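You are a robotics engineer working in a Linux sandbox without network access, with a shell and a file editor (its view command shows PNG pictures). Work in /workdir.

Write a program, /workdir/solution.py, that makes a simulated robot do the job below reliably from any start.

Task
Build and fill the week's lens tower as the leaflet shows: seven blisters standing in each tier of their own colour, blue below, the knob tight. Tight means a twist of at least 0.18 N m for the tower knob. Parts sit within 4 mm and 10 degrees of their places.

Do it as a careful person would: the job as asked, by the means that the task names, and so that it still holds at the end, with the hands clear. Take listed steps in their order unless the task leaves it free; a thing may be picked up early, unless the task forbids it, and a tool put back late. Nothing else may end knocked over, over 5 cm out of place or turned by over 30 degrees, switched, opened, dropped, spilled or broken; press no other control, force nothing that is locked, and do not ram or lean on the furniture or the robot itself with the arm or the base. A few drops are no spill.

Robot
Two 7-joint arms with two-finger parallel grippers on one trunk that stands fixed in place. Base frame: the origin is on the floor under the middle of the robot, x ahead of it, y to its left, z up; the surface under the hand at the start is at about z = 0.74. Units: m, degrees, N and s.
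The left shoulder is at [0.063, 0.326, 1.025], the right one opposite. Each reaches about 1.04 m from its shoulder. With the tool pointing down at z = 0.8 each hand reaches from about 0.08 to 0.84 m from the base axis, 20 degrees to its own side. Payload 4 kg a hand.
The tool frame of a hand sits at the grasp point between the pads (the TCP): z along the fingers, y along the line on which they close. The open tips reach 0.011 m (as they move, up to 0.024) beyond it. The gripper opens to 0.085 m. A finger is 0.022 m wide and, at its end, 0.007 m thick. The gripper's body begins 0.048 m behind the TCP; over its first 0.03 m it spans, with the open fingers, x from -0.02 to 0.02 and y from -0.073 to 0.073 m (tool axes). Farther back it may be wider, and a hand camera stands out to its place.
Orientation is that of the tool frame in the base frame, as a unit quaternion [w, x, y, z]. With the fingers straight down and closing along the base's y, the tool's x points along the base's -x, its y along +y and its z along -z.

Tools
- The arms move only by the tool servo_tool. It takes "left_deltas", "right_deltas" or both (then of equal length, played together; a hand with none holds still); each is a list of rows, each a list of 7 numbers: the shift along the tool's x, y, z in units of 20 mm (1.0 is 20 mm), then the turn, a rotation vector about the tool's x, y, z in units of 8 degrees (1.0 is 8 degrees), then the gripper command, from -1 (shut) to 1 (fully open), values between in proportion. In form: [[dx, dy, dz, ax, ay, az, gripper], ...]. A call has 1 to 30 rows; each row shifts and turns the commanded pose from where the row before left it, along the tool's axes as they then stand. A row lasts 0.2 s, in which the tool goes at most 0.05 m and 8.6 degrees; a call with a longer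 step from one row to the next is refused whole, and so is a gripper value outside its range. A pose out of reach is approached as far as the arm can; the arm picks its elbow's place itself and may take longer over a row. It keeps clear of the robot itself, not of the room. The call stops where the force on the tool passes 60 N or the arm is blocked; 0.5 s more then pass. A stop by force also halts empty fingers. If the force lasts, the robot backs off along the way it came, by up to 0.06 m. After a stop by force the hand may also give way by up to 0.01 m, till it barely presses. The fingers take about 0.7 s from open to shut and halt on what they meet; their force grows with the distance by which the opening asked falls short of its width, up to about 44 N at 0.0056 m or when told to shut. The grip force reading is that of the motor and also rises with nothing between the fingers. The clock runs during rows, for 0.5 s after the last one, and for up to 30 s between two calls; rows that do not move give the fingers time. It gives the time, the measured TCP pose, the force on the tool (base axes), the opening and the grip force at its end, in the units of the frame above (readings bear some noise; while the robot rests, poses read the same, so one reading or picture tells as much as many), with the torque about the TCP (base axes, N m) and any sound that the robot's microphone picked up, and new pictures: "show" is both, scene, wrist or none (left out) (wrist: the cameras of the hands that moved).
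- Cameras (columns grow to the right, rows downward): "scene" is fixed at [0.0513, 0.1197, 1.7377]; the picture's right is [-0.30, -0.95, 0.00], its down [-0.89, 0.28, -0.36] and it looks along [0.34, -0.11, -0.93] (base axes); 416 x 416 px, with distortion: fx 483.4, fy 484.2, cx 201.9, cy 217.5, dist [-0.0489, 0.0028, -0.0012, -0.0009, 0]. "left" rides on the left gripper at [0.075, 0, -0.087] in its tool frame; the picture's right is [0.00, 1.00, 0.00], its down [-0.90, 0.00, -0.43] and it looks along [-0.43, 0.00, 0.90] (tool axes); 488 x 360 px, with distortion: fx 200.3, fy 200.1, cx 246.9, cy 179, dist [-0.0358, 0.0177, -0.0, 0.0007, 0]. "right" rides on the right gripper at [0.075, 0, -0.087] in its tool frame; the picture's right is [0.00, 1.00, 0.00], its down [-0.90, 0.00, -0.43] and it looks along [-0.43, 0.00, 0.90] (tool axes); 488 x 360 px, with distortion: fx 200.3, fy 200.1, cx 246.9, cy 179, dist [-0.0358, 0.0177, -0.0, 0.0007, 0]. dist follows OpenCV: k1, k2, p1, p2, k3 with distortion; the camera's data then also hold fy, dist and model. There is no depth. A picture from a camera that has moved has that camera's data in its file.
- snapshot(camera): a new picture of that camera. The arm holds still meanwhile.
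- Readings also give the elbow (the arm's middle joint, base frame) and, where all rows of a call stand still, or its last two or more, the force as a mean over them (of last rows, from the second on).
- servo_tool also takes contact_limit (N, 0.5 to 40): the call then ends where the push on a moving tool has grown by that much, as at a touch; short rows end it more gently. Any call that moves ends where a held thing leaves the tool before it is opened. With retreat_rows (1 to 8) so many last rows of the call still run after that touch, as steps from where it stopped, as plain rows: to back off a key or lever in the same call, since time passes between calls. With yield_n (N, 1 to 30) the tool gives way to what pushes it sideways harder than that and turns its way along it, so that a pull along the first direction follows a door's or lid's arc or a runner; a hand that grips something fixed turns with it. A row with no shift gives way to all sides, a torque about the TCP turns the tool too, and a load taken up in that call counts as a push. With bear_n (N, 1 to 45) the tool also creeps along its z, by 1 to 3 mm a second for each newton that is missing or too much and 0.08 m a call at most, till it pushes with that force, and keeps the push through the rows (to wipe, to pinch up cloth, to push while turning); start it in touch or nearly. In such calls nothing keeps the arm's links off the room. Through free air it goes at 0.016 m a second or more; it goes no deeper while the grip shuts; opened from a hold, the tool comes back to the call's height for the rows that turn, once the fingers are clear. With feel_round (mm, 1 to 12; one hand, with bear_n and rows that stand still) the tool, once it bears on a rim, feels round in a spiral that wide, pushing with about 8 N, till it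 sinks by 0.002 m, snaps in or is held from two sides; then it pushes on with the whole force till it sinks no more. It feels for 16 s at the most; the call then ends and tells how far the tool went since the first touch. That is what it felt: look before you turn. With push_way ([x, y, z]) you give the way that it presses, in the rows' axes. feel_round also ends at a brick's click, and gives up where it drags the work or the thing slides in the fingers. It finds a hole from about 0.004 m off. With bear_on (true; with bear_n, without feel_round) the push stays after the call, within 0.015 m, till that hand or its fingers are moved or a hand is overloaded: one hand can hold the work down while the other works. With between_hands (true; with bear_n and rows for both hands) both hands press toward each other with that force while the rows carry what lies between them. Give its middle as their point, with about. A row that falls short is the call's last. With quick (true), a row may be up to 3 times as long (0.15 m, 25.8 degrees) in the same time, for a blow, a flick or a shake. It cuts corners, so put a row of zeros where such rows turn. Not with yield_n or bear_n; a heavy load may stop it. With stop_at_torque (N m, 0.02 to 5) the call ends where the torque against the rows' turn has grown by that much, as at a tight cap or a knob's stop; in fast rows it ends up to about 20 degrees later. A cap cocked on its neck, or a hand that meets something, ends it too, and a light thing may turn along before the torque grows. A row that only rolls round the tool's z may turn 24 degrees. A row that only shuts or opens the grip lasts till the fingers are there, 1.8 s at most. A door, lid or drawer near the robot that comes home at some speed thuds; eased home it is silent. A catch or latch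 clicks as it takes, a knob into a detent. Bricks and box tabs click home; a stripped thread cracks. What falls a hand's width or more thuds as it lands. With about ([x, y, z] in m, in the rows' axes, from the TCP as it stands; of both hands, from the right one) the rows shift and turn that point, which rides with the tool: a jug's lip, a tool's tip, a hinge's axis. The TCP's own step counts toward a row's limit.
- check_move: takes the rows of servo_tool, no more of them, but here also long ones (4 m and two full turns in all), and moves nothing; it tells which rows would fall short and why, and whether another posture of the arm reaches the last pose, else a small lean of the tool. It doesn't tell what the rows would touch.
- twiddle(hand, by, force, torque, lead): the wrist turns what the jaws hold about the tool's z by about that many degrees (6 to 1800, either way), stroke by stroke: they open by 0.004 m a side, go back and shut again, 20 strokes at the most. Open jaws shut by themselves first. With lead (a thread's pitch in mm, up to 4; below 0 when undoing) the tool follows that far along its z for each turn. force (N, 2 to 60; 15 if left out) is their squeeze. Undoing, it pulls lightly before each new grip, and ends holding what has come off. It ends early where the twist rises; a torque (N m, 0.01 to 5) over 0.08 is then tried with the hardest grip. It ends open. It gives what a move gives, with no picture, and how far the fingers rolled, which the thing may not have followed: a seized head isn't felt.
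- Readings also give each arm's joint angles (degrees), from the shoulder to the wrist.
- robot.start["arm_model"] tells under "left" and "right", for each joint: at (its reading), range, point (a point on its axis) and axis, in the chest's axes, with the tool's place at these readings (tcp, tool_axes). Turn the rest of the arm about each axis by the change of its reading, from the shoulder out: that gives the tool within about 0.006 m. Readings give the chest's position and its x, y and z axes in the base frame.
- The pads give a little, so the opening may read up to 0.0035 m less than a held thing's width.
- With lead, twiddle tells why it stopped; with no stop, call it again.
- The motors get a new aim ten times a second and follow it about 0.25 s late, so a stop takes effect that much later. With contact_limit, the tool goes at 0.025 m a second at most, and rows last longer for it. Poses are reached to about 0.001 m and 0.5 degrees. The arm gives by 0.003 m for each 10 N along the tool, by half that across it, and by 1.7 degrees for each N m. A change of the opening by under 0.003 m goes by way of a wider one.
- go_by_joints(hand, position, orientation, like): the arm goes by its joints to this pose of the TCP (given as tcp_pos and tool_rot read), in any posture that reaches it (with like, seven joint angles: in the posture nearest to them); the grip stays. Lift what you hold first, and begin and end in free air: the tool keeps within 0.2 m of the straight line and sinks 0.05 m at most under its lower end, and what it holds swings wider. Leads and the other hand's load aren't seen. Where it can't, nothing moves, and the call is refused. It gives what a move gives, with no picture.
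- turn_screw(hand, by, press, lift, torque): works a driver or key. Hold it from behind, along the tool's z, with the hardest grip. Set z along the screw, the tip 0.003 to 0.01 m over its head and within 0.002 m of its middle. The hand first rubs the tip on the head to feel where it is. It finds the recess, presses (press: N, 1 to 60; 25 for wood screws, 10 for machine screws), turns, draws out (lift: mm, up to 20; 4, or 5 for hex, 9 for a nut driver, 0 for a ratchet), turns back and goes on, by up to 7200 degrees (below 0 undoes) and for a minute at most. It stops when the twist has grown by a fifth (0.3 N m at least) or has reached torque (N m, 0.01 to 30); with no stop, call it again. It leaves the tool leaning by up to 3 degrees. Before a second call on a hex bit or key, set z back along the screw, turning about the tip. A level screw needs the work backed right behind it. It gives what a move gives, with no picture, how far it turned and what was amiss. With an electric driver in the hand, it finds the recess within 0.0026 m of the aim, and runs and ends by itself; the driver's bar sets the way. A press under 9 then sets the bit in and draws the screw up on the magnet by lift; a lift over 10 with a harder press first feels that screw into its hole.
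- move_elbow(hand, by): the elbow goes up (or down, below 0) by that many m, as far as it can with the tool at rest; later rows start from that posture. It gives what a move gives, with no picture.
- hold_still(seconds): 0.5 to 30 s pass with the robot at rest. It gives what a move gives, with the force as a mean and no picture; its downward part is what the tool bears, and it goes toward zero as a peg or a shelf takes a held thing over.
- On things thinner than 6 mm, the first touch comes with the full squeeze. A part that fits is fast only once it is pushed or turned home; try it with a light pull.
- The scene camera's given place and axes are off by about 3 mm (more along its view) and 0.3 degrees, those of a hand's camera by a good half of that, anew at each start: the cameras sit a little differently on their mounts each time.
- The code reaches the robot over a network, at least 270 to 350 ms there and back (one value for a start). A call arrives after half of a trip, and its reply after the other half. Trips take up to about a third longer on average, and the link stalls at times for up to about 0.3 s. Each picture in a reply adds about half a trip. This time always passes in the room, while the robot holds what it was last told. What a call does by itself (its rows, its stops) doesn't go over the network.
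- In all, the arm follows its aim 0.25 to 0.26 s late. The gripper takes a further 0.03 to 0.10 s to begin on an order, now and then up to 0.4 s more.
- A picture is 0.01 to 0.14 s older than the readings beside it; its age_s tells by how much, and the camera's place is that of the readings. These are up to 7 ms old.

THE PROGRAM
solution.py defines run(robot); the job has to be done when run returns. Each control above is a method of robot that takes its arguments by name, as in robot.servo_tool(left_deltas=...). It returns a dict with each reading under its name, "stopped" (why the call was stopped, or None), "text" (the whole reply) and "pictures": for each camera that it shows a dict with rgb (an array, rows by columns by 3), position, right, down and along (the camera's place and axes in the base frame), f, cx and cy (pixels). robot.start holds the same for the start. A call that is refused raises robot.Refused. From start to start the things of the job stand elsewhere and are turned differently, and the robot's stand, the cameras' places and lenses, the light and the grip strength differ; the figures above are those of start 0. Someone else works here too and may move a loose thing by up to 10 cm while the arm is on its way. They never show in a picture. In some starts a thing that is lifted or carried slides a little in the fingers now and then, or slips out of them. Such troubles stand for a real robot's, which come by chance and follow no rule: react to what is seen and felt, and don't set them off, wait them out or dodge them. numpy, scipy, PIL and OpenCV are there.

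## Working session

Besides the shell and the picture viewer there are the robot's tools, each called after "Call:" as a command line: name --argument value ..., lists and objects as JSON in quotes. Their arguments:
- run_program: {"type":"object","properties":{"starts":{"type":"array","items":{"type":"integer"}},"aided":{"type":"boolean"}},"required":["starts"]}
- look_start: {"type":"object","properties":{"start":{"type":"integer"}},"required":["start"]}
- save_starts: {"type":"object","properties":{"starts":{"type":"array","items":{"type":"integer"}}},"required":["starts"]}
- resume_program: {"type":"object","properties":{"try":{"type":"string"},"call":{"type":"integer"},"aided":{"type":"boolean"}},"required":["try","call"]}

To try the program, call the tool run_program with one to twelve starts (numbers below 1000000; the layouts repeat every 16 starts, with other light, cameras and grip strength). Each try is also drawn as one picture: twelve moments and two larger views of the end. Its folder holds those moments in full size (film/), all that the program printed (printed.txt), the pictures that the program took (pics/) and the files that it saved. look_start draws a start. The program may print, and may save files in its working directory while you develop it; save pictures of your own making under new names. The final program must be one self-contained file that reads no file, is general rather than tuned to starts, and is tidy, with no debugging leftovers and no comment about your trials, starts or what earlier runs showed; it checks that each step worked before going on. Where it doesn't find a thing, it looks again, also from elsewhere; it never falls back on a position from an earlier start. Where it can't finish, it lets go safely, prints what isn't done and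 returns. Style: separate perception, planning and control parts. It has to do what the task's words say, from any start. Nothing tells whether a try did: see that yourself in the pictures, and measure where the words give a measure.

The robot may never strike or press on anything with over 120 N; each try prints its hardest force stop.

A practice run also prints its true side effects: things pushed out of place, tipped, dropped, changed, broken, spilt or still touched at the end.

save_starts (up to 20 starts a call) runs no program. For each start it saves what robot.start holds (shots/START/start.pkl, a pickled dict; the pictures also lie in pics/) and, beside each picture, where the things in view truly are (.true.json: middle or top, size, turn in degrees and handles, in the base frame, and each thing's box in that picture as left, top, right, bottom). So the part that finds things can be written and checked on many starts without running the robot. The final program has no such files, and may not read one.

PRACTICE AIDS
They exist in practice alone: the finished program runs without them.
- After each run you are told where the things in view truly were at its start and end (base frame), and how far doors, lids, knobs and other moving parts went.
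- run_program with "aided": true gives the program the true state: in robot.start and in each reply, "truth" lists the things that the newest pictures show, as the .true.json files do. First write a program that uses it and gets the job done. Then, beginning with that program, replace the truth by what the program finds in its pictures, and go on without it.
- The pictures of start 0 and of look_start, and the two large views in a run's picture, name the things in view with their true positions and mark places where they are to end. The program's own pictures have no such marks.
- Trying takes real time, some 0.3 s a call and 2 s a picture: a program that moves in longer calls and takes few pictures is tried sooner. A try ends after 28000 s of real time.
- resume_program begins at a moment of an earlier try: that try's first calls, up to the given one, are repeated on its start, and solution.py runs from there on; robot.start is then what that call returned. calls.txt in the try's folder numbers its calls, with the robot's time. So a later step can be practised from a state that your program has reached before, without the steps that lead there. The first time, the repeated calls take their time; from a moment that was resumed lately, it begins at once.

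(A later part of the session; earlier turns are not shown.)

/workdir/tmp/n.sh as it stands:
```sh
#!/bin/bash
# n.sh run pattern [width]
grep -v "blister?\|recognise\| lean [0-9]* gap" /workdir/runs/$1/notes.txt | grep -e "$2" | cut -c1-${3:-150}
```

```bash
cd /workdir; cat src/c_shapes.py dev/env.py; sed -n 1,120p src/b_views.py
```

```text
# ======================================================================================
# Perception: the shapes of the parts
# ======================================================================================

TABLE_TOP, MAT_TOP = 0.740, 0.748
DAYS = 7
DAY_ANGLE = 360.0 / DAYS

NOT_WOOD = np.array([-0.8, -0.1, 0.9])
LIGHT = np.array([0.2, 0.35, 0.45])
WHITE = np.array([-0.3, 0.1, 1.0])
PALE = np.array([-0.7, 0.0, 1.2])
DARK = np.array([-0.9, -0.2, 0.5])
NOT_TIER = np.array([0.4, 0.7, -1.0])
TIER_TINTS = {'blue': np.array([-0.5, 0.3, 0.7]), 'purple': np.array([0.5, -1.0, 0.5])}


def drum(eye, radius, low, high, tint, count, foot=True):
    """The silhouette of a cylinder along z; without `foot`, its lower rim is left out."""
    outlines = []
    for height, sense in ((high, 1), (low, -1))[:1 + foot]:
        rim = circle(radius, height, tint, count)
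        wall_in_sight = ((eye - rim.points) * rim.outward).sum(1) > 0
        rim = Outline(rim.points, rim.along, rim.outward + sense * UP, tint)
        outlines.append(rim[wall_in_sight != (sense * (eye[2] - height) > 0)])
    span = np.hypot(*eye[:2])
    sides = int((high - low) * span / np.linalg.norm(eye) / (3 * MM))
    if span > 1.5 * radius and sides:
        for sense in (1, -1):
            angle = np.arctan2(eye[1], eye[0]) + sense * np.arccos(radius / span)
            out = np.array([np.cos(angle), np.sin(angle), 0])
            outlines.append(line(out * radius + UP * low, out * radius + UP * high, out, tint, sides))
    return joined(outlines)


def near_rim(eye, radius, height, tint, count):
    """The edge between a cylinder's top and the part of its wall that is in sight."""
    top = circle(radius, height, tint, count)
    return top[(unit(eye - top.points) * top.outward).sum(1) > 0.25]


def box_silhouette(eye, low, high, tint, spacing):
    ends, lines = np.array([low, high]), []
    for a in range(3):
        b, c = (a + 1) % 3, (a + 2) % 3
        for i, j in ((0, 0), (0, 1), (1, 0), (1, 1)):
            out = np.zeros(3)
            out[b], out[c] = 2 * i - 1, 2 * j - 1
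            corners = ends.copy()
            corners[:, b], corners[:, c] = ends[i, b], ends[j, c]
            facing = (eye - corners[0]) * out
            if (facing[b] > 0) != (facing[c] > 0):
                way = corners[1] - corners[0]
                seen = np.linalg.norm(np.cross(way, unit(eye - corners.mean(0))))
                lines.append(line(*corners, out, tint, max(1, round(seen / spacing))))
    return joined(lines)


class Foot:
    radius, height = 74.2 * MM, 16 * MM
    post_radius, post_top, stud_radius, stud_top = 10 * MM, 146 * MM, 5 * MM, 162 * MM

    def outline(self, eye):
        return (drum(eye, self.radius, 0, self.height, DARK, 110, foot=False)
                + near_rim(eye, self.radius, self.height, LIGHT, 110))

    def masks(self, frame):
        return [Cylinder(frame, self.post_radius + 3 * MM, self.height, self.stud_top + 3 * MM)]

    def solids(self, frame):
        return [Cylinder(frame, self.radius, 0, self.height),
                Cylinder(frame, self.post_radius, 0, self.post_top),
                Cylinder(frame, self.stud_radius, 0, self.stud_top)]


class Tier:
    """Its x axis runs through the middle of a slot, and through a flat of the bore."""
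    radius, deck, height, hub_radius, bore = 59 * MM, 20 * MM, 34.2 * MM, 17 * MM, 9.45 * MM
    slot_from, slot_to, slot_half, slot_floor = 25.5 * MM, 54.8 * MM, 4.7 * MM, 4 * MM

    def __init__(self, filled=(), tint=NOT_WOOD):
        self.tint = tint
        a, b, w, z, gap = self.slot_from, self.slot_to, self.slot_half, self.deck, 2 * MM
        day = (line((a + gap, w, z), (b - gap, w, z), (0, -1, 0), LIGHT, 10)
               + line((a + gap, -w, z), (b - gap, -w, z), (0, 1, 0), LIGHT, 10)
               + line((a, gap - w, z), (a, w - gap, z), (1, 0, 0), LIGHT, 3)
               + line((b, gap - w, z), (b, w - gap, z), (-1, 0, 0), LIGHT, 3))
        flat = line((self.bore, -3 * MM, self.height), (self.bore, 3 * MM, self.height), (-1, 0, 0), LIGHT, 3)
        self.slots = joined([(flat if k in filled else day + flat).moved(turn('z', -DAY_ANGLE * k))
                             for k in range(DAYS)])

    def outline(self, eye):
        return (self.slots + drum(eye, self.radius, 0, self.deck, self.tint, 84, foot=False)
                + near_rim(eye, self.radius, self.deck, LIGHT, 84))

    def masks(self, frame):
        return [Cylinder(frame, self.hub_radius + 1.5 * MM, 0, self.height - 0.7 * MM)]

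    def solids(self, frame):
        return [Cylinder(frame, self.radius, 0, self.deck), Cylinder(frame, self.hub_radius, 0, self.height)]

    def seat(self, day):
        """The pose of the blister of that day, in the tier's frame; the days run clockwise."""
        return turn('z', -DAY_ANGLE * day) @ shift((self.slot_from + self.slot_to) / 2, 0, self.slot_floor)


class Spacer:
    radius, height, bore = 15.3 * MM, 26 * MM, 10.4 * MM
    hub_radius = radius

    def outline(self, eye):
        outline = drum(eye, self.radius, 0, self.height, PALE, 40)
        if unit(eye)[2] < 0.5:
            return outline
        return outline + circle(self.bore, self.height, LIGHT, 28, hole=True)

    def masks(self, frame):
        return []

    def solids(self, frame):
        return [Cylinder(frame, self.radius, 0, self.height)]


class ThreadedSpacer(Spacer):
    """A spacer as it shows on the post, against the colour of a tier."""

    def outline(self, eye):
        return drum(eye, self.radius, 0, self.height, NOT_TIER, 60)


class Lid:
    radius, deck, height, hub_radius, bore = 58.5 * MM, 4 * MM, 16 * MM, 15 * MM, 10.3 * MM

    def outline(self, eye):
        return (circle(self.radius, self.deck, WHITE, 90)
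                + circle(self.bore, self.height, LIGHT, 28, hole=True))

    def masks(self, frame):
        return [Cylinder(frame, self.hub_radius + 1.5 * MM, 0, self.height - 0.7 * MM)]

    def solids(self, frame):
        return [Cylinder(frame, self.radius, 0, self.deck), Cylinder(frame, self.hub_radius, 0, self.height)]


class Knob:
    radius, height, pitch = 15.8 * MM, 18.5 * MM, 1.25 * MM
    hub_radius = radius

    def outline(self, eye):
        return (drum(eye, self.radius, 0, self.height, DARK, 40)
                + near_rim(eye, self.radius, self.height, LIGHT, 40))

    def masks(self, frame):
        return []

    def solids(self, frame):
        return [Cylinder(frame, self.radius, 0, self.height)]


class Blister:
    """A plate with the label toward -y and, on its other side, a dome between two low rails."""
    half_width, half_depth, height = 13.8 * MM, 4 * MM, 46 * MM
    plate, rail, rail_height = 2.4 * MM, 2 * MM, 27.5 * MM

    def __init__(self, sunk=0.0):
        self.sunk = sunk

    def blocks(self):
        w, d, z = self.half_width, self.half_depth, self.sunk
        blocks = [((-w, -d, z), (w, self.plate - d, self.height)),
                  ((-w, -d, z), (self.rail - w, d, self.rail_height)),
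                  ((w - self.rail, -d, z), (w, d, self.rail_height))]
        return blocks if self.sunk else [*blocks, ((-w, -d, 0), (w, d, self.rail))]

    def outline(self, eye):
        blocks = self.blocks()
        edges = joined([box_silhouette(eye, low, high, NOT_WOOD, 1.3 * MM) for low, high in blocks])
        across = unit(np.cross(edges.along, edges.points - eye))
        across *= np.sign((across * edges.outward).sum(1))[:, None]
        beside = eye + 2 * (edges.points + 0.8 * MM * across - eye)
        dome = ((-9 * MM, -self.half_depth, 4 * MM), (9 * MM, self.half_depth, 22 * MM))
        covered = np.any([Box(pose(), *block).hides(eye, beside) for block in [*blocks, dome]], 0)
        if self.sunk:
            covered |= edges.points[:, 2] < self.sunk + 0.5 * MM
        return Outline(edges.points, edges.along, across, edges.tint)[~covered]

    def masks(self, frame):
        return []

    def solids(self, frame):
        w, d = self.half_width, self.half_depth
        return [Box(frame, (-w, -d, 0), (w, d, self.rail_height)),
                Box(frame, (-w, -d, self.rail_height), (w, self.plate - d, self.height))]


class Rack:
    """The length of rack that belongs to one blister, in that blister's frame."""

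    def solids(self, frame):
        return [Box(frame, (-0.023, -0.028, -4 * MM), (0.023, 0.028, 12 * MM))]


class Leaflet:
    """Its origin is the middle of its lower edge; it leans back along x."""
    half_width, length, lean = 0.212, 0.30, 30.0

    def outline(self, eye):
        w, tint = self.half_width, PALE
        edges = line((0, -w, 0), (0, w, 0), -UP, tint, 40)
        for y in (-w, w):
            edges += line((0, y, 0), (0, y, 0.6 * self.length), (0, y / w, 0), tint, 20)
        return edges.moved(turn('y', self.lean))

    def masks(self, frame):
        return []

    def solids(self, frame):
        return [Box(frame @ turn('y', self.lean), (0, -self.half_width, 0), (0.15, self.half_width, self.length))]


FOOT, TIER, SPACER, LID, KNOB, LEAFLET = Foot(), Tier(), Spacer(), Lid(), Knob(), Leaflet()
BLISTER, SUNK_BLISTER, RACK = Blister(), Blister(sunk=16 * MM), Rack()


class Part:
    """A thing on the table, and where it was seen last.

    It is not `located` while it is in a hand or lost, and not `resting` while it lies askew.
    """

    def __init__(self, name, shape, colour, frame):
        self.name, self.shape, self.colour, self.pose = name, shape, colour, frame
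        self.located, self.resting, self.filled = True, True, []

    def solids(self):
        return self.shape.solids(self.pose)

    def appearance(self):
        """Its shape as it shows when it is part of the tower."""
        if self.shape is TIER:
            return Tier(self.filled, TIER_TINTS[self.colour])
        return ThreadedSpacer() if self.shape is SPACER else self.shape

    def middle(self):
        return carry(self.pose, UP * self.shape.height / 2)

import glob,pickle,sys,os
def source(names=None):
    fs=sorted(glob.glob('/workdir/src/*.py'))
    return ''.join(open(f).read() for f in fs)
for _f in sorted(glob.glob('/workdir/src/*.py')): exec(compile(open(_f).read(),_f,'exec'))
exec(open('/workdir/dev/hook.py').read()); _S['echo']=True
np.set_printoptions(precision=2,suppress=True,linewidth=170)
def q2R(q): return Rotation.from_quat([q[1],q[2],q[3],q[0]]).as_matrix()
def oldview(f,mount=None):
    d=pickle.load(open(f,'rb')); v=View(d['pic'],d['op'],mount or Mount()); v.truth=d['truth']; return v
def draw(view,items,centre=None,half=60,S=600,solids=(),gain=True):
    """items: list of (shape,frame) or point arrays"""
    pts=[]
    for it in items:
        if isinstance(it,tuple):
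            sh,fr=it; o=sh.outline(carry(inverse(fr),view.eye)); P=carry(fr,o.points); P=P[view.sees(P,[*solids,*sh.masks(fr)])]
        else: P=np.array(it).reshape(-1,3)
        pts.append(view.project(P))
    c=np.vstack(pts).mean(0) if centre is None else view.project(np.array(centre))
    k=S/(2*half); M=np.array([[-k,0,S/2+k*c[0]],[0,-k,S/2+k*c[1]]])
    im=cv2.warpAffine(view.rgb[:,:,::-1].copy(),M,(S,S),flags=cv2.INTER_CUBIC)
    im=im*(245./np.percentile(im,99.7) if gain else 150)
    im=np.clip(im,0,255).astype(np.uint8)
    for p,col in zip(pts,[(0,0,255),(0,255,0),(0,255,255),(255,0,255)]*9):
        for q in p@M[:,:2].T+M[:,2]: cv2.circle(im,(int(q[0]*16),int(q[1]*16)),20,col,-1,cv2.LINE_AA,4)
    return im
def sheet(ims,nc,out='/workdir/tmp/a.png'):
    ims=list(ims)
    while len(ims)%nc: ims.append(ims[0]*0)
    cv2.imwrite(out,np.vstack([np.hstack(ims[i:i+nc]) for i in range(0,len(ims),nc)]))
def label(im,t): cv2.putText(im,str(t),(4,16),0,0.5,(0,255,255),1,cv2.LINE_AA); return im
SH={'Foot':FOOT,'Tier':TIER,'Spacer':SPACER,'Lid':LID,'Knob':KNOB,'Blister':BLISTER,'Leaflet':LEAFLET,'Rack':RACK}
class Log:
    def __init__(s,d):
        s.d=d if d.startswith('/') else '/workdir/runs/'+d; s.L=pickle.load(open(s.d+'/log.pkl','rb')); s.P={}
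        for i,e in enumerate(s.L):
            for c,p in e.get('pics',{}).items(): s.P[p['no']]=(i,c,p,e.get('state'))
        s.files=[f for f in sorted(glob.glob(s.d+'/pics/*.png')) if not os.path.basename(f).startswith('000_')]
        s.files.sort(key=lambda f:int(os.path.basename(f).split('_')[0]))
    def view(s,n,mount=None):
        i,c,p,st=s.P[n]; m=mount or Mount()
        if mount is None: m.error=st['mount']
        v=View({**p,'rgb':cv2.imread(s.files[n-1])[:,:,::-1]},st['opening'],m); v.state=st; v.call=i+1
        v.parts=[Part(a,SH.get(b),{'foot':'dark','knob':'dark','lid':'white','spacer':'white','blister':'blue' if f[2,3]<.8 else 'purple'}.get(a,a.split()[0]),f) for a,b,f in st['parts']]; return v
def full(v,w=488): return cv2.resize(np.clip(v.rgb[::-1,::-1,::-1]*150,0,255).astype(np.uint8),(w,w*360//488),interpolation=cv2.INTER_AREA if w<488 else cv2.INTER_CUBIC)

# ======================================================================================
# Perception: pictures, and the fitting of outlines to them
# ======================================================================================

WOOD_COLOUR = np.array([1.0, 0.80, 0.53])
FAINT_EDGE = 0.025
CAMERA_SEAT = shift(0.075, 0, -0.087) @ turn('y', -25.5) @ turn('z', 90)


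class Mount:
    """How a hand's camera truly sits, relative to where the robot says that it does."""
    DOUBT = np.r_[[1.5 * MM] * 3, np.radians([0.15] * 3)]

    def __init__(self):
        self.error = np.zeros(6)


def balanced(rgb):
    """The picture, scaled so that the table and the mat have their usual colour."""
    colours = np.maximum(rgb[rgb.shape[0] // 3::3, ::3].reshape(-1, 3).astype(np.float32), 1)
    warm = colours[(colours[:, 0] > 1.25 * colours[:, 2]) & (colours[:, 1] > colours[:, 2]) & (colours[:, 0] > 50)]
    wood = warm if len(warm) > 0.05 * len(colours) else colours
    typical = np.median(wood / wood[:, :1], 0) * np.median(wood[:, 0])
    return (rgb * (WOOD_COLOUR / typical)).astype(np.float32)


class View:
    """One picture of a hand's camera, with the hand's pose at that moment."""

    def __init__(self, picture, opening, mount):
        self.rgb = balanced(picture['rgb'])
        self.stated = pose(picture['position'],
                           np.array([picture['right'], picture['down'], picture['along']]).T)
        self.focal = np.array([picture['f'], picture.get('fy', picture['f'])])
        self.centre = np.array([picture['cx'], picture['cy']])
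        self.lens = np.array(picture.get('dist', [0] * 5), float)
        self.tool, self.opening, self.mount = self.stated @ inverse(CAMERA_SEAT), opening, mount

    @property
    def camera(self):
        return self.stated @ nudge(self.mount.error)

    @property
    def eye(self):
        return place(self.camera)

    def project(self, points, camera=None):
        local = carry(inverse(self.camera if camera is None else camera), points)
        depth = np.maximum(local[..., 2], 1e-3)
        x, y = np.clip(local[..., 0] / depth, -2, 2), np.clip(local[..., 1] / depth, -2, 2)
        k1, k2, p1, p2, k3 = self.lens
        r2 = x * x + y * y
        gain = 1 + r2 * (k1 + r2 * (k2 + r2 * k3))
        bent = np.stack([x * gain + 2 * p1 * x * y + p2 * (r2 + 2 * x * x),
                         y * gain + p1 * (r2 + 2 * y * y) + 2 * p2 * x * y], -1)
        return bent * self.focal + self.centre

    def at(self, pixels, image=None):
        """Colours at pixel places, given as an array of rows by columns by 2."""
        return cv2.remap(self.rgb if image is None else image, pixels.astype(np.float32), None,
                         cv2.INTER_CUBIC if image is None else cv2.INTER_LINEAR,
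                         borderMode=cv2.BORDER_REPLICATE)

    @cached_property
    def slopes(self):
        smooth = cv2.GaussianBlur(self.rgb, (0, 0), 0.8)
        return [cv2.Sobel(smooth, cv2.CV_32F, *order) / 8 for order in ((1, 0), (0, 1))]

    @cached_property
    def colours(self):
        """How much each pixel looks like each of the colours on the table, from 0 to 1."""
        red, green, blue = cv2.split(np.log(cv2.GaussianBlur(self.rgb, (0, 0), 0.6) + 0.04))
        cool, violet, level = blue - red, (red + blue) / 2 - green, np.exp((green + blue) / 2)
        plain = soft(cool, -0.42, -0.25) * soft(cool, 0.5, 0.3) * soft(violet, 0.2, 0.1)
        return {'blue': soft(cool, 0.15, 0.45) * soft(violet, 0.15, 0.05),
                'purple': soft(violet, 0.12, 0.32) * soft(cool, -0.55, -0.35),
                'white': plain * soft(level, 0.55, 0.75),
                'dark': plain * soft(level, 0.70, 0.50),
                'black': plain * soft(level, 0.50, 0.35),
                'wood': soft(cool, -0.28, -0.45) * soft(violet, 0.15, 0.05),
                'label': soft(cool, -0.58, -0.35) * soft(cool, 0.45, 0.15) * soft(violet, 0.25, 0.12),
                'light': blue}

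    @cached_property
    def open_sight(self):
        """1 in the pixels that show the room, 0 at the rim and where the gripper stands."""
        sight = np.zeros(self.rgb.shape[:2], np.float32)
        sight[3:-3, 3:-3] = 1
        for box in self.own_hand:
            hull = cv2.convexHull(np.round(self.project(box.corners())).astype(np.int32))
            cv2.fillConvexPoly(sight, hull, 0)
        return sight

    @cached_property
    def own_hand(self):
        """The parts of the gripper that stand in the picture."""
        inner, tip = self.opening / 2 - 0.7 * MM, finger_reach(self.opening)
        solids = [Box(self.tool, (-0.022, -0.045, -0.12), (0.022, 0.045, -0.045))]
        for side in (self.tool, self.tool @ turn('z', 180)):
            solids += [Box(side, (-0.0125, inner, tip - 0.04), (0.0125, inner + 0.010, tip + MM)),
                       Box(side, (-0.0125, inner, tip - 0.04), (0.0125, inner + 0.017, tip - 0.016)),
                       Box(side, (-0.021, min(inner, 0.02), -0.07), (0.021, inner + 0.035, tip - 0.036))]
        return solids

    def sees(self, points, solids=(), margin=3):
        pixels, eye = self.project(points), self.eye
        size = np.array(self.rgb.shape[1::-1])
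        seen = ((pixels > margin) & (pixels < size - 1 - margin)).all(-1)
        for solid in [*self.own_hand, *solids]:
            seen &= ~solid.hides(eye, points)
        return seen


class Outline:
    """Samples of a part's edges, in the part's frame.

    Each has a point, the edge's direction, a direction across it that leaves the face,
    and weights for red, green and blue whose sum is greater on the face than beyond it.
    """
```

```bash
cd /workdir; for s in 1 3; do echo == $s; tmp/n.sh 024_start$s "DROP\|PRINT\|find again\|TRUE lies\|put down\|touched\|REFUSED\|end cpu\|SOUND" 170 | tail -42; done
```

```text
== 1
[513 939 p94 w27] touched [ 0.8 -1.3  8.3] [ 0.3 -0.8  0.5]
[523 953 p97 w28]    TRUE lies [ 475. -109.  765.] yaw 36.0 tilt 180 err [ 0.9 -1.4  1.6]
[523 953 p97 w28] find again purple tier [ 475.6 -110.6  763. ] 3 ('(475.9 -110.4 749.5 y-177.6 t0.0)', False)
[527 967 p97 w28] touched [-1.6  1.8  8.1] [-0.7  0.   1.4]
[528 969 p97 w28] PRINT the purple tier could not be picked up
[538 982 p100 w28]    TRUE lies [ 475. -109.  765.] yaw 36.0 tilt 180 err [ 0.5 -2.7  1.5]
[538 982 p100 w28] find again purple tier [ 475.9 -110.4  763. ] 3 ('(475.5 -111.7 749.4 y176.8 t0.0)', False)
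[542 1000 p100 w29] touched [-0.4 -1.4  8. ] [0.9 0.1 0.8]
[552 1015 p103 w29]    TRUE lies [ 475. -109.  765.] yaw 35.0 tilt 180 err [ 0.5 -1.8  1.6]
[552 1015 p103 w29] find again purple tier [ 475.5 -111.7  763. ] 3 ('(475.5 -110.8 749.5 y127.1 t0.0)', False)
[556 1033 p103 w30] touched [-1.9 -0.2  7.7] [-0.3  0.3  1.2]
[566 1047 p106 w30]    TRUE lies [ 475. -109.  765.] yaw 35.0 tilt 180 err [ 0.9 -1.8  1.6]
[566 1047 p106 w30] find again purple tier [ 475.5 -110.8  763. ] 3 ('(475.9 -110.8 749.5 y17.5 t0.0)', False)
[570 1064 p106 w31] touched [ 0.4 -1.   7.8] [0.3 0.9 0.2]
[580 1078 p109 w32]    TRUE lies [ 475. -109.  765.] yaw 35.0 tilt 180 err [ 0.7 -1.8  1.8]
[580 1078 p109 w32] find again purple tier [ 475.9 -110.8  763. ] 3 ('(475.7 -110.8 749.7 y-129.2 t0.0)', False)
[584 1097 p109 w32] touched [-2.8  1.1  7.8] [-0.3 -0.1  0.6]
[594 1110 p112 w33]    TRUE lies [ 475. -109.  765.] yaw 35.0 tilt 180 err [1.  1.  2.2]
[594 1110 p112 w33] find again purple tier [ 475.7 -110.8  763. ] 3 ('(476.0 -108.0 750.1 y85.0 t0.0)', False)
[598 1128 p112 w33] touched [0.1 0.7 7.3] [-0.9 -0.2  0.2]
[608 1141 p115 w34]    TRUE lies [ 475. -109.  765.] yaw 35.0 tilt 180 err [ 1.2 -1.6  1.6]
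[608 1141 p115 w34] find again purple tier [ 476. -108.  763.] 3 ('(476.2 -110.6 749.5 y-127.9 t0.0)', False)
[612 1158 p115 w34] touched [-0.7 -0.1  7.6] [-0.6  0.   0.4]
[622 1172 p118 w35]    TRUE lies [ 475. -109.  765.] yaw 35.0 tilt 180 err [ 1.  -1.9  1.7]
[622 1172 p118 w35] find again purple tier [ 476.2 -110.6  763. ] 3 ('(476.0 -110.9 749.6 y172.3 t0.0)', False)
[626 1190 p118 w35] touched [ 0.5 -0.5  7.8] [-0.7  0.4  1. ]
[636 1204 p121 w36]    TRUE lies [ 475. -109.  765.] yaw 35.0 tilt 180 err [ 0.9 -1.4  2.1]
[636 1204 p121 w36] find again purple tier [ 476.  -110.9  763. ] 3 ('(475.9 -110.4 750.0 y26.7 t0.0)', False)
[640 1220 p121 w37] touched [ 3.3 -0.1  7.5] [ 0.8 -1.4  0.5]
[641 1221 p121 w37] PRINT the purple tier could not be picked up
[651 1234 p124 w37]    TRUE lies [ 475. -109.  765.] yaw 35.0 tilt 180 err [ 1.1 -1.9  1.7]
[651 1234 p124 w37] find again purple tier [ 475.9 -110.4  763. ] 3 ('(476.1 -110.9 749.6 y179.7 t0.0)', False)
[655 1250 p124 w38] touched [-1.2 -1.6  7.8] [-0.9  0.4  0.4]
[665 1265 p127 w38]    TRUE lies [ 475. -109.  765.] yaw 35.0 tilt 180 err [1.2 2.1 1.8]
[665 1265 p127 w38] find again purple tier [ 476.1 -110.9  763. ] 3 ('(476.2 -106.9 749.7 y51.2 t0.0)', False)
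[669 1281 p127 w38] touched [-1.5  0.6  7.6] [-0.5 -0.4  0.5]
[679 1294 p130 w39]    TRUE lies [ 475. -109.  765.] yaw 36.0 tilt 180 err [ 1.3 -1.3  1.9]
[679 1294 p130 w39] find again purple tier [ 476.2 -106.9  763. ] 3 ('(476.3 -110.3 749.8 y-128.3 t0.0)', False)
[683 1311 p130 w39] touched [ 0.4 -1.   7.4] [0.2 0.1 2. ]
[693 1324 p133 w40]    TRUE lies [ 475. -109.  765.] yaw 36.0 tilt 180 err [ 0.9 -1.4  2. ]
[693 1324 p133 w40] find again purple tier [ 476.3 -110.3  763. ] 3 ('(475.9 -110.4 749.9 y176.9 t0.0)', False)
[694 1324 p133 w40] end cpu 355
== 3
[385 960 p80 w26] find again blue tier [489.9 101.1 763. ] 3 ('(492.8 102.7 746.3 y-83.6 t5.0)', False)
[389 974 p80 w26] touched [-0.  -0.8 13.1] [ 0.5 -0.3  0.1]
[399 988 p83 w27]    TRUE lies [491.  99. 766.] yaw -91.0 tilt 178 err [ 0.8  2.4 -3.1]
[399 988 p83 w27] find again blue tier [491.7 101.7 763. ] 3 ('(493.2 102.3 745.9 y15.3 t5.7)', False)
[403 1003 p83 w27] touched [ 1.1  0.7 26.1] [-1.6  2.1  1.5]
[413 1018 p86 w27]    TRUE lies [491.  99. 766.] yaw -91.0 tilt 178 err [ 0.7  2.4 -4.4]
[413 1018 p86 w27] find again blue tier [491.8 101.4 763. ] 3 ('(492.4 102.9 744.6 y-85.9 t5.5)', False)
[417 1033 p86 w28] touched [ 0.8  0.9 14.6] [0.5 0.4 0.8]
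[427 1048 p89 w28]    TRUE lies [491.  99. 766.] yaw -91.0 tilt 178 err [ 0.9  2.2 -3.8]
[427 1048 p89 w28] find again blue tier [491.7 101.4 763. ] 3 ('(492.6 102.5 745.2 y-82.9 t5.1)', False)
[431 1065 p89 w29] touched [ 2.  -1.  17.8] [-0.5 -0.2  1.3]
[441 1081 p92 w29]    TRUE lies [491.  98. 766.] yaw -91.0 tilt 177 err [-1.4  2.6 -3.3]
[441 1081 p92 w29] find again blue tier [491.9 101.2 763. ] 3 ('(489.6 100.6 745.6 y153.2 t0.0)', False)
[445 1098 p92 w29] touched [ 0.1 -0.8 15. ] [-0.8  0.8  1.4]
[455 1113 p95 w30]    TRUE lies [491.  98. 766.] yaw -91.0 tilt 177 err [-1.7  2.5 -3.1]
[455 1113 p95 w30] find again blue tier [489.6 100.6 763. ] 3 ('(488.2 99.3 745.9 y-157.9 t5.4)', False)
[459 1131 p95 w30] touched [-0.3 -0.1 14.1] [-0.9 -0.2  0.6]
[460 1132 p95 w30] PRINT the blue tier could not be picked up
[470 1147 p98 w31]    TRUE lies [491.  98. 766.] yaw -91.0 tilt 177 err [ 0.2  3.3 -4.2]
[470 1147 p98 w31] find again blue tier [489.3 100.5 763. ] 3 ('(491.2 101.3 744.7 y-32.3 t0.0)', False)
[476 1174 p98 w32] touched [-1.9 -0.9 14.1] [-0.6  0.2  0.8]
[488 1198 p101 w32]    TRUE lies [491.  98. 766.] yaw -91.0 tilt 177 err [ 1.2  2.9 -1.6]
[488 1198 p101 w32] find again blue tier [491.2 101.3 763. ] 3 ('(494.3 100.2 747.4 y-160.9 t7.2)', False)
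[494 1227 p101 w33] touched [-1.2 -2.4 14.1] [-0.4 -0.6  0.4]
[506 1250 p104 w34]    TRUE lies [491.  98. 766.] yaw -91.0 tilt 177 err [-1.5  2.3 -3.1]
[506 1250 p104 w34] find again blue tier [492.2 100.9 763. ] 3 ('(488.9 101.8 745.8 y-162.4 t5.3)', False)
[512 1279 p104 w34] touched [ 3.6 -1.2 13.1] [ 0.4 -0.3  1.7]
[524 1303 p107 w35]    TRUE lies [491.  98. 766.] yaw -91.0 tilt 177 err [-0.7  1.8 -2.6]
[524 1303 p107 w35] find again blue tier [489.5 100.3 763. ] 3 ('(490.3 99.8 746.3 y-61.2 t0.0)', False)
[530 1331 p107 w36] touched [ 0.7 -0.9 12.6] [-0.5 -0.7  1. ]
[542 1354 p110 w36]    TRUE lies [491.  98. 766.] yaw -91.0 tilt 177 err [ 0.9  1.7 -1.8]
[542 1354 p110 w36] find again blue tier [490.3  99.8 763. ] 3 ('(493.6 99.2 747.2 y44.6 t6.0)', False)
[548 1382 p110 w37] touched [-0.3  0.3 14. ] [-0.3 -0.5  0.8]
[560 1406 p113 w38]    TRUE lies [491.  98. 766.] yaw -91.0 tilt 177 err [ 1.   2.1 -1.3]
[560 1406 p113 w38] find again blue tier [491.9  99.7 763. ] 3 ('(492.3 98.2 747.8 y43.3 t6.5)', False)
[566 1434 p113 w38] touched [ 0.6 -0.3 11.6] [0.3 0.3 1.3]
[578 1456 p116 w39]    TRUE lies [491.  98. 766.] yaw -90.0 tilt 177 err [ 1.2  2.7 -3. ]
[578 1456 p116 w39] find again blue tier [492.  100.1 763. ] 3 ('(492.6 102.2 745.9 y146.3 t5.3)', False)
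[584 1482 p116 w39] touched [-0.3 -0.6 14. ] [-1.3 -0.6  0.8]
[596 1504 p119 w40]    TRUE lies [491.  98. 766.] yaw -90.0 tilt 177 err [ 1.1  2.1 -3. ]
[596 1504 p119 w40] find again blue tier [492.2 100.7 763. ] 3 ('(492.1 100.1 745.9 y150.8 t0.0)', False)
[597 1504 p119 w40] end cpu 521
```

```bash
cd /workdir; for s in 1 2 3 5 6 7 10 12 13 15; do echo == $s; tmp/n.sh 024_start$s "DROP\|PRINT\|TRUE lies\|REFUSED\|end cpu\|stopped the force\|stopped force" 130 | grep -v "slipped out" | awk '{k=$5$6$7$8$9$10; if(k!=p)print; p=k}' | sed 's/   TRUE lies/ L/' | awk 'BEGIN{c=0} /DROP/{c=0} / L /{c++; if(c>2) next} {print}' | cut -c1-115; done | head -230
```

```text
== 1
[58 103 p15 w3] DROP blue tier row 4
[70 124 p18 w4]  L [496. 220. 765.] yaw -92.0 tilt 0 err [-1.1 -0.7  0.1]
[136 242 p32 w7] DROP blue blister row 2
[149 265 p36 w8]  L [428. 132. 771.] yaw -5.0 tilt 0 err [-1.4 -1.   0. ]
[235 403 p46 w12] DROP blue blister row 5
[248 427 p50 w12]  L [361. 247. 768.] yaw -42.0 tilt 90 err [-1.7 -0.8  0.9]
[406 695 p70 w20] DROP purple tier row 10
[416 716 p73 w20]  L [ 475. -109.  765.] yaw 35.0 tilt 180 err [-1.2 -1.8 -2.3]
[528 969 p97 w28] PRINT the purple tier could not be picked up
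[538 982 p100 w28]  L [ 475. -109.  765.] yaw 36.0 tilt 180 err [ 0.5 -2.7  1.5]
[641 1221 p121 w37] PRINT the purple tier could not be picked up
[694 1324 p133 w40] end cpu 355
== 2
[139 259 p31 w7] DROP blue blister row 4
[156 295 p35 w8]  L [435. 167. 775.] yaw 0.0 tilt 0 err None
[306 618 p72 w17] PRINT the blue blister is nowhere to be seen
[368 723 p80 w19] DROP blue blister row 5
[381 747 p84 w19]  L [435. 167. 775.] yaw 0.0 tilt 0 err [-58.  -58.6  -4. ]
[381 747 p84 w19]  L [376. 109. 771.] yaw -40.0 tilt 0 err [ 1.  -0.6  0. ]
[610 1216 p133 w32] PRINT the blue blister is nowhere to be seen
[747 1513 p164 w40] end cpu 286
== 3
[65 120 p16 w4] DROP blue tier row 11
[88 162 p23 w5]  L [491. 100. 766.] yaw -92.0 tilt 178 err [-1.5  1.7 -4.4]
[189 470 p41 w13]  L [492. 100. 766.] yaw -92.0 tilt 178 err [ 0.4  1.4 -1.4]
[232 605 p47 w16] PRINT the blue tier could not be picked up
[347 877 p71 w24] PRINT the blue tier could not be picked up
[460 1132 p95 w30] PRINT the blue tier could not be picked up
[597 1504 p119 w40] end cpu 521
== 5
[60 107 p15 w3] DROP blue tier row 3
[70 126 p18 w4]  L [548. 173. 765.] yaw -95.0 tilt 0 err [ 1.1 -0.5  0.1]
[137 247 p32 w7] DROP blue blister row 12
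[153 278 p37 w8]  L [549.  -6. 796.] yaw -164.0 tilt 74 err None
[281 539 p73 w14] PRINT the blue blister is nowhere to be seen
[348 645 p76 w17] PRINT the blue blister does not go into its slot
[368 681 p78 w18] DROP blue blister row 3
[381 708 p82 w19]  L [549.  -1. 796.] yaw -179.0 tilt 80 err None
[381 708 p82 w19]  L [426. 219. 775.] yaw 0.0 tilt 0 err None
[506 949 p105 w26] PRINT the blue blister does not go into its slot
[669 1188 p113 w33] DROP blue blister row 0
[682 1214 p117 w34]  L [554.  -2. 788.] yaw 169.0 tilt 90 err [-202.8  216.4  -19.9]
[682 1214 p117 w34]  L [350. 216. 768.] yaw -12.0 tilt 90 err [ 1.2 -1.6  0.1]
[785 1400 p122 w39] PRINT the blue blister does not go into its slot
[807 1436 p124 w40] DROP blue blister row 1
[811 1444 p124 w40] end cpu 229
== 6
[110 204 p27 w6] DROP blue blister row 10
[128 244 p32 w7]  L [545.  -4. 752.] yaw -30.0 tilt 90 err [-0.2  0.2  0.8]
[145 283 p35 w8]  L [541. -11. 752.] yaw -29.0 tilt 90 err [ 0.3 -0.6  1. ]
[290 589 p57 w16] DROP blue blister row 4
[307 627 p61 w17]  L [376. 270. 775.] yaw 0.0 tilt 0 err None
[365 736 p71 w19] DROP blue blister row 6
[378 759 p75 w20]  L [379. 249. 787.] yaw -48.0 tilt 0 err [-1.3  0.2 -0.4]
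[429 852 p81 w23] DROP blue blister row 5
[442 873 p85 w23]  L [390. 195. 787.] yaw 38.0 tilt 0 err [-1.   0.3 -0.2]
[499 972 p93 w26] DROP spacer row 8
[509 991 p96 w26]  L [ 553. -181.  763.] yaw 39.0 tilt 90 err None
[671 1296 p124 w37] PRINT the right arm finds no way
[697 1328 p126 w38]  L [ 553. -181.  763.] yaw 39.0 tilt 90 err [-455.5   25.4   78.6]
[744 1410 p131 w40] end cpu 293
== 7
[111 210 p27 w6] DROP blue blister row 10
[128 246 p32 w7]  L [563.  31. 771.] yaw -23.0 tilt 0 err None
[259 552 p69 w15] PRINT the blue blister is nowhere to be seen
[308 635 p79 w17]  L [563.  31. 771.] yaw -23.0 tilt 0 err [-188.3  238.2    4. ]
[337 688 p83 w18] DROP blue blister row 9
[350 712 p87 w19]  L [563.  31. 771.] yaw -23.0 tilt 0 err [-194.5   87.5  -18.2]
[350 712 p87 w19]  L [370. 118. 752.] yaw -68.0 tilt 90 err [-1.5  0.5  0.8]
[397 808 p91 w21] REFUSED go_by_joints it found no way there; nothing moved
[397 808 p91 w21] PRINT Stopped: it found no way there; nothing moved. Not done: the blue blisters, the first space
[409 837 p91 w21] end cpu 163
== 10
[68 137 p18 w5] DROP blue tier row 4
[80 161 p21 w5]  L [481. 238. 765.] yaw -86.0 tilt 0 err [-0.5 -0.1  0.1]
[100 195 p26 w6]  L [476. 230. 765.] yaw -89.0 tilt 0 err [-1.  -0.6  0.1]
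[165 315 p40 w10] DROP blue blister row 9
[182 348 p45 w11]  L [559.  23. 752.] yaw -12.0 tilt 90 err [ 0.1 -0.6  0.5]
[199 388 p48 w12]  L [558.  13. 752.] yaw -12.0 tilt 90 err [-0.1  0.2  1. ]
[348 704 p67 w19] DROP blue blister row 4
[365 740 p71 w20]  L [380. 219. 779.] yaw 0.0 tilt 16 err None
[517 984 p87 w26] PRINT the blue blister could not be picked up
[533 1011 p89 w27] DROP blue blister row 12
[550 1043 p94 w28]  L [442. -36. 771.] yaw -66.0 tilt 0 err [-0.5  0.5  0. ]
[585 1106 p98 w29] DROP blue blister row 8
[598 1129 p102 w30]  L [386. 113. 752.] yaw 7.0 tilt 90 err [-0.7 -0.7  0.8]
[623 1190 p105 w32]  L [449. 176. 752.] yaw -30.0 tilt 90 err [-1.5 -1.2  0.3]
[692 1314 p112 w35] DROP blue blister row 10
[705 1337 p116 w36]  L [393. 162. 768.] yaw 80.0 tilt 90 err [-1.1 -0.2  0.8]
[751 1423 p120 w38] DROP blue blister row 0
[764 1445 p124 w39]  L [303. 289. 787.] yaw 3.0 tilt 0 err [-0.9 -0.7 -0.2]
[794 1494 p127 w40] end cpu 242
== 12
[79 158 p21 w5]  L [540. 183. 765.] yaw -61.0 tilt 0 err [-0.6 -0.7  0.1]
[171 334 p44 w10]  L [426. 165. 775.] yaw 0.0 tilt 0 err [-0.2 -1.3  0. ]
[202 384 p48 w11] DROP blue blister row 3
[216 413 p52 w12]  L [464. 134. 771.] yaw -19.0 tilt 0 err [-0.7 -0.5  0. ]
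[243 462 p56 w13] DROP blue blister row 4
[261 502 p60 w14]  L [426. 269. 775.] yaw 0.0 tilt 0 err None
[386 780 p97 w21] PRINT the blue blister is nowhere to be seen
[403 810 p99 w21] DROP blue blister row 7
[416 834 p103 w22]  L [426. 269. 775.] yaw 0.0 tilt 0 err [ 28.4 -55.  -12.7]
[416 834 p103 w22]  L [455. 215. 761.] yaw 11.0 tilt 90 err [-0.6 -1.   1.3]
[535 1063 p122 w28] DROP blue blister row 3
[548 1088 p126 w29]  L [426. 269. 775.] yaw 0.0 tilt 0 err [-85.9 -26.4   6.7]
[548 1088 p126 w29]  L [341. 243. 779.] yaw 0.0 tilt 16 err [-0.9 -0.4  2.7]
[765 1488 p159 w40] end cpu 305
== 13
[59 107 p15 w4] DROP blue tier row 4
[69 125 p18 w4]  L [561. 228. 765.] yaw -6.0 tilt 0 err [-0.2  1.3  0.1]
[133 246 p32 w7] DROP blue blister row 5
[146 271 p36 w8]  L [557. 141. 771.] yaw -13.0 tilt 0 err [121.7  56.7   3.5]
[187 343 p43 w10] DROP blue blister row 10
[204 378 p48 w11]  L [484. -33. 771.] yaw -61.0 tilt 0 err [-0.9 -0.4  0. ]
[284 526 p58 w15] DROP blue blister row 4
[297 548 p62 w15]  L [374. 174. 771.] yaw 33.0 tilt 0 err [-0.3  1.1  0. ]
[330 600 p66 w17] DROP blue blister row 0
[343 621 p70 w17]  L [350. 240. 787.] yaw 0.0 tilt 0 err [0.3 1.2 0.6]
[373 673 p73 w18] DROP blue blister row 7
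[386 696 p77 w19]  L [509. 168. 771.] yaw 15.0 tilt 0 err [-0.2  0.5  0. ]
[452 812 p88 w22] DROP purple tier row 2
[462 831 p91 w23]  L [ 547. -120.  765.] yaw -90.0 tilt 0 err [-0.5 -0.   0.1]
[517 936 p100 w26] DROP purple blister row 3
[531 964 p104 w27]  L [ 426. -116.  775.] yaw 180.0 tilt 0 err [-0.2 -0.3  0. ]
[592 1078 p111 w30] DROP purple blister row 2
[605 1102 p115 w30]  L [ 426. -220.  775.] yaw 179.0 tilt 0 err [-0.4 -0.2  0. ]
[639 1159 p119 w32] DROP purple blister row 8
[747 1399 p150 w40] end cpu 216
== 15
[60 109 p15 w3] DROP blue tier row 1
[70 127 p18 w4]  L [497. 272. 765.] yaw -93.0 tilt 0 err [ 1.1 -0.8  0.1]
[131 242 p32 w7] DROP blue blister row 10
[148 277 p37 w8]  L [562.  74. 771.] yaw -26.0 tilt 0 err None
[276 580 p74 w16] PRINT the blue blister is nowhere to be seen
[317 645 p79 w17] DROP blue blister row 7
[331 672 p83 w18]  L [562.  74. 771.] yaw -26.0 tilt 0 err [-182.6   51.    -0. ]
[331 672 p83 w18]  L [378. 126. 771.] yaw -39.0 tilt 0 err [ 1.4 -1.  -0. ]
[357 721 p87 w19] DROP blue blister row 5
[372 747 p91 w20]  L [562.  74. 771.] yaw -26.0 tilt 0 err None
[372 747 p91 w20]  L [377. 371. 775.] yaw -1.0 tilt 0 err None
[461 931 p113 w24] DROP blue blister row 4
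[474 954 p117 w25]  L [562.  74. 771.] yaw -26.0 tilt 0 err [-264.   116.7  -17.9]
[474 954 p117 w25]  L [297. 192. 752.] yaw -33.0 tilt 90 err [ 1.  -1.3  1.1]
[543 1081 p124 w28] DROP blue blister row 5
[556 1100 p128 w29]  L [562.  74. 771.] yaw -26.0 tilt 0 err [-119.7  195.1   -8.2]
[556 1100 p128 w29]  L [441. 270. 762.] yaw -42.0 tilt 90 err [ 1.3 -0.9  0.8]
[722 1460 p169 w39] PRINT the blue blister is nowhere to be seen
[741 1504 p174 w40] end cpu 325
```

```bash
cd /workdir; nproc; ls tmp | head -80; sed -n 120,271p src/b_views.py; tmp/n.sh 024_start2 "" 170 | awk -F'[ []' '$2>=139 && $2<=200'
```

```text
2
014_start5.pkl
014_start9.pkl
a.png
b.png
c1.py
crop.py
d1.py
d2.py
d3.py
ed.py
f1.py
g1.py
g2.py
g3.py
g4.py
k1.py
k2.py
lf.py
m1.py
m10.py
m2.py
m3.py
m4.py
m5.py
m6.py
m7.py
m8.py
m9.py
mont.png
mont.py
n.sh
o1.txt
o2.txt
p1.py
p2.py
p3.py
p4.py
p5.py
p6.py
s0.png
s1.py
sheet.py
t.py
t1.py
t2.py
t3.py
tab.py
v1.py
v2.py
    """

    def __init__(self, points, along, outward, tint):
        self.points = np.asarray(points, float).reshape(-1, 3)
        self.along, self.outward, self.tint = (
            np.broadcast_to(np.asarray(a, float), self.points.shape) for a in (along, outward, tint))

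    def fields(self):
        return self.points, self.along, self.outward, self.tint

    def __add__(self, other):
        return Outline(*(np.vstack(pair) for pair in zip(self.fields(), other.fields())))

    def __getitem__(self, chosen):
        return Outline(*(field[chosen] for field in self.fields()))

    def moved(self, frame):
        axes = frame[:3, :3].T
        return Outline(carry(frame, self.points), self.along @ axes, self.outward @ axes, self.tint)


def line(start, end, outward, tint, count):
    share = ((np.arange(count) + 0.5) / count)[:, None]
    start, end = np.array(start, float), np.array(end, float)
    return Outline(start + share * (end - start), unit(end - start), outward, tint)


def circle(radius, height, tint, count, hole=False):
    radial = spokes(count)
    return Outline(radial * radius + UP * height, np.cross(UP, radial), -radial if hole else radial, tint)


def joined(outlines):
    return sum(outlines[1:], outlines[0])


def in_sight(shape, frame, view, solids):
    outline = shape.outline(carry(inverse(frame), view.eye))
    return outline[view.sees(carry(frame, outline.points), [*solids, *shape.masks(frame)])]


def in_picture(view, outline, frame):
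    """The samples' pixels, with the directions along the edges and out across them."""
    placed = outline.moved(frame)
    pixels, ahead, outside = view.project(
        placed.points + 0.2 * MM * np.array([0 * placed.along, placed.along, placed.outward]))
    along = unit(ahead - pixels)
    normal = along[:, ::-1] * (1, -1)
    return pixels, along, normal * np.where((normal * (outside - pixels)).sum(1) < 0, -1, 1)[:, None]


def search_shape(shape, guesses, views, span, cell=1.5 * MM, solids=()):
    """Shifts each guess level by up to `span`; gives (score, pose) for each, best first."""
    steps = np.arange(-int(span / cell), int(span / cell) + 1) * cell
    offsets = np.array([(x, y, 0) for x in steps for y in steps if np.hypot(x, y) <= span + cell / 2])
    results = []
    for guess in guesses:
        total, count = np.zeros(len(offsets)), 0
        for view in views:
            outline = in_sight(shape, guess, view, solids)
            if len(outline.points) < 4:
                continue
            _, _, normal = in_picture(view, outline, guess)
            pixels = view.project(carry(guess, outline.points)[:, None] + offsets)
            response = -sum(np.einsum('nsc,nc->ns', view.at(pixels, slope), outline.tint * normal[:, [axis]])
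                            for axis, slope in enumerate(view.slopes))
            total += (response / (np.abs(response) + FAINT_EDGE)).sum(0)
            count += len(normal)
        results.append((total.max() / (count + 10), pose(offsets[total.argmax()]) @ guess))
    return sorted(results, key=lambda result: -result[0])


def match_edges(view, outline, frame, reach):
    """Looks across each sample, `reach` pixels either way, for the step in the picture.

    Returns the pixels found, the normals and the steps' strengths (0 where there is none).
    """
    pixels, along, normal = in_picture(view, outline, frame)
    offsets = np.arange(-2 * np.ceil(reach) - 5, 2 * np.ceil(reach) + 6) / 2
    strip = pixels[:, None] + offsets[None, :, None] * normal[:, None]
    colours = sum(view.at(strip + side * along[:, None]) for side in (-0.7, 0, 0.7)) / 3
    profile = np.einsum('nsc,nc->ns', colours, outline.tint)
    slope = -2 * ndimage.gaussian_filter1d(profile, 1.2, axis=1, order=1, mode='nearest')
    peak = np.zeros_like(slope)
    inner = slope[:, 1:-1]
    peak[:, 1:-1] = np.where((inner >= slope[:, :-2]) & (inner > slope[:, 2:]), inner, 0)
    liking = np.exp(-0.5 * (offsets / reach) ** 2) * (np.abs(offsets) <= reach + 0.5)
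    best = np.clip(np.argmax(peak * liking, 1), 1, len(offsets) - 2)
    rows = np.arange(len(best))
    before, top, after = (slope[rows, best + i] for i in (-1, 0, 1))
    fine = np.clip((before - after) / np.minimum(2 * (before - 2 * top + after), -1e-6), -0.5, 0.5)
    strength = np.maximum(peak[rows, best], 0) * (liking[best] > 0)
    return pixels + (offsets[best] + fine / 2)[:, None] * normal, normal, strength


class Fit:
    """A part's pose, with the share of its edges in sight that lie where the pose puts them."""

    def __init__(self, frame, shares, counts, spread):
        self.pose, self.shares, self.spread = frame, shares, spread
        self.count = int(sum(counts))
        self.share = float(np.dot(shares, counts) / max(self.count, 1))


def fit_shape(shape, guess, views, doubt, solids=(), reaches=(5, 3, 2, 1.5, 1.5), mount=None):
    """Moves a part from `guess` until its outline lies on the edges in the views.

    `doubt` says how far each of its six freedoms may be off (m, then degrees). With `mount`,
    the seat of the camera is fitted as well.
    """
    scale = np.r_[doubt[:3], np.radians(doubt[3:])]
    if mount is not None:
        scale = np.r_[scale, Mount.DOUBT]
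    state = np.zeros(len(scale))
    if mount is not None:
        state[6:] = mount.error / Mount.DOUBT

    def misses(values, matches):
        values = values * scale
        frame = guess @ nudge(values[:6])
        parts = []
        for view, points, found, normal, _ in matches:
            camera = view.camera if mount is None else view.stated @ nudge(values[6:])
            parts.append(((view.project(carry(frame, points), camera) - found) * normal).sum(1))
        return np.concatenate(parts)

    for reach in reaches:
        frame, matches = guess @ nudge((state * scale)[:6]), []
        for view in views:
            outline = in_sight(shape, frame, view, solids)
            if len(outline.points) >= 4:
                found, normal, strength = match_edges(view, outline, frame, reach)
                clear = np.clip(strength / FAINT_EDGE - 0.35, 0, 1)
                matches.append((view, outline.points, found, normal, clear))
        if not matches:
            return Fit(guess, [0.0], [0], scale[:6])
        clear = np.concatenate([match[4] for match in matches])
        for _ in range(3):
            miss = misses(state, matches)
            slopes = np.stack([(misses(state + 1e-3 * axis, matches) - miss) / 1e-3
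                               for axis in np.eye(len(state))], 1)
            weight = clear / (1 + (miss / (0.3 * reach)) ** 2) ** 2 / 0.5 ** 2
            stiffness = slopes.T @ (slopes * weight[:, None]) + np.eye(len(state))
            state = state - np.linalg.solve(stiffness, slopes.T @ (weight * miss) + state)
        if mount is not None:
            mount.error = (state * scale)[6:]
    good = (np.abs(misses(state, matches)) < 0.8) & (clear > 0.3)
    counts = [len(match[1]) for match in matches]
    shares = [part.mean() for part in np.split(good, np.cumsum(counts)[:-1])]
    spread = (np.sqrt(np.diag(np.linalg.inv(stiffness))) * scale)[:6]
    return Fit(guess @ nudge((state * scale)[:6]), shares, counts, spread)

[139 259 p31 w7] DROP blue blister row 4
[141 266 p31 w7] PRINT the blue blister slipped out of the left hand
[147 279 p32 w8] tower blue tier share 0.94 n 143 moved [-1.1  0.9] 0.2 
[156 295 p35 w8]    TRUE lies [435. 167. 775.] yaw 0.0 tilt 0 err None
[156 295 p35 w8] find again blue blister [451.6 -46.  763. ] 3 None
[165 310 p38 w9]    TRUE lies [435. 167. 775.] yaw 0.0 tilt 0 err None
[165 310 p38 w9] find again blue blister [451.6 -46.  763. ] 3 None
[174 326 p41 w9]    TRUE lies [435. 167. 775.] yaw 0.0 tilt 0 err None
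[174 326 p41 w9] find again blue blister [ 520. -140.  763.] 3 None
[183 341 p44 w10]    TRUE lies [435. 167. 775.] yaw 0.0 tilt 0 err None
[183 341 p44 w10] find again blue blister [ 330. -140.  763.] 3 None
[194 364 p47 w10] fallen? 0.21 share 0.54 (433.7 164.6 760.3 y11.8 t6.8) (436.0 165.9 762.9 y1.1 t3.0)
[194 364 p47 w10] fallen? 0.10 share 0.21 (438.8 154.2 777.7 y35.8 t39.7) (436.8 154.1 776.8 y35.1 t40.1)
[194 364 p47 w10] fallen? 0.20 share 0.20 (515.1 204.2 856.9 y2.2 t79.2) (516.2 206.2 858.9 y5.6 t87.0)
[194 364 p47 w10]    TRUE lies [435. 167. 775.] yaw 0.0 tilt 0 err None
[194 364 p47 w10] find again blue blister [520. 140. 763.] 3 None
```

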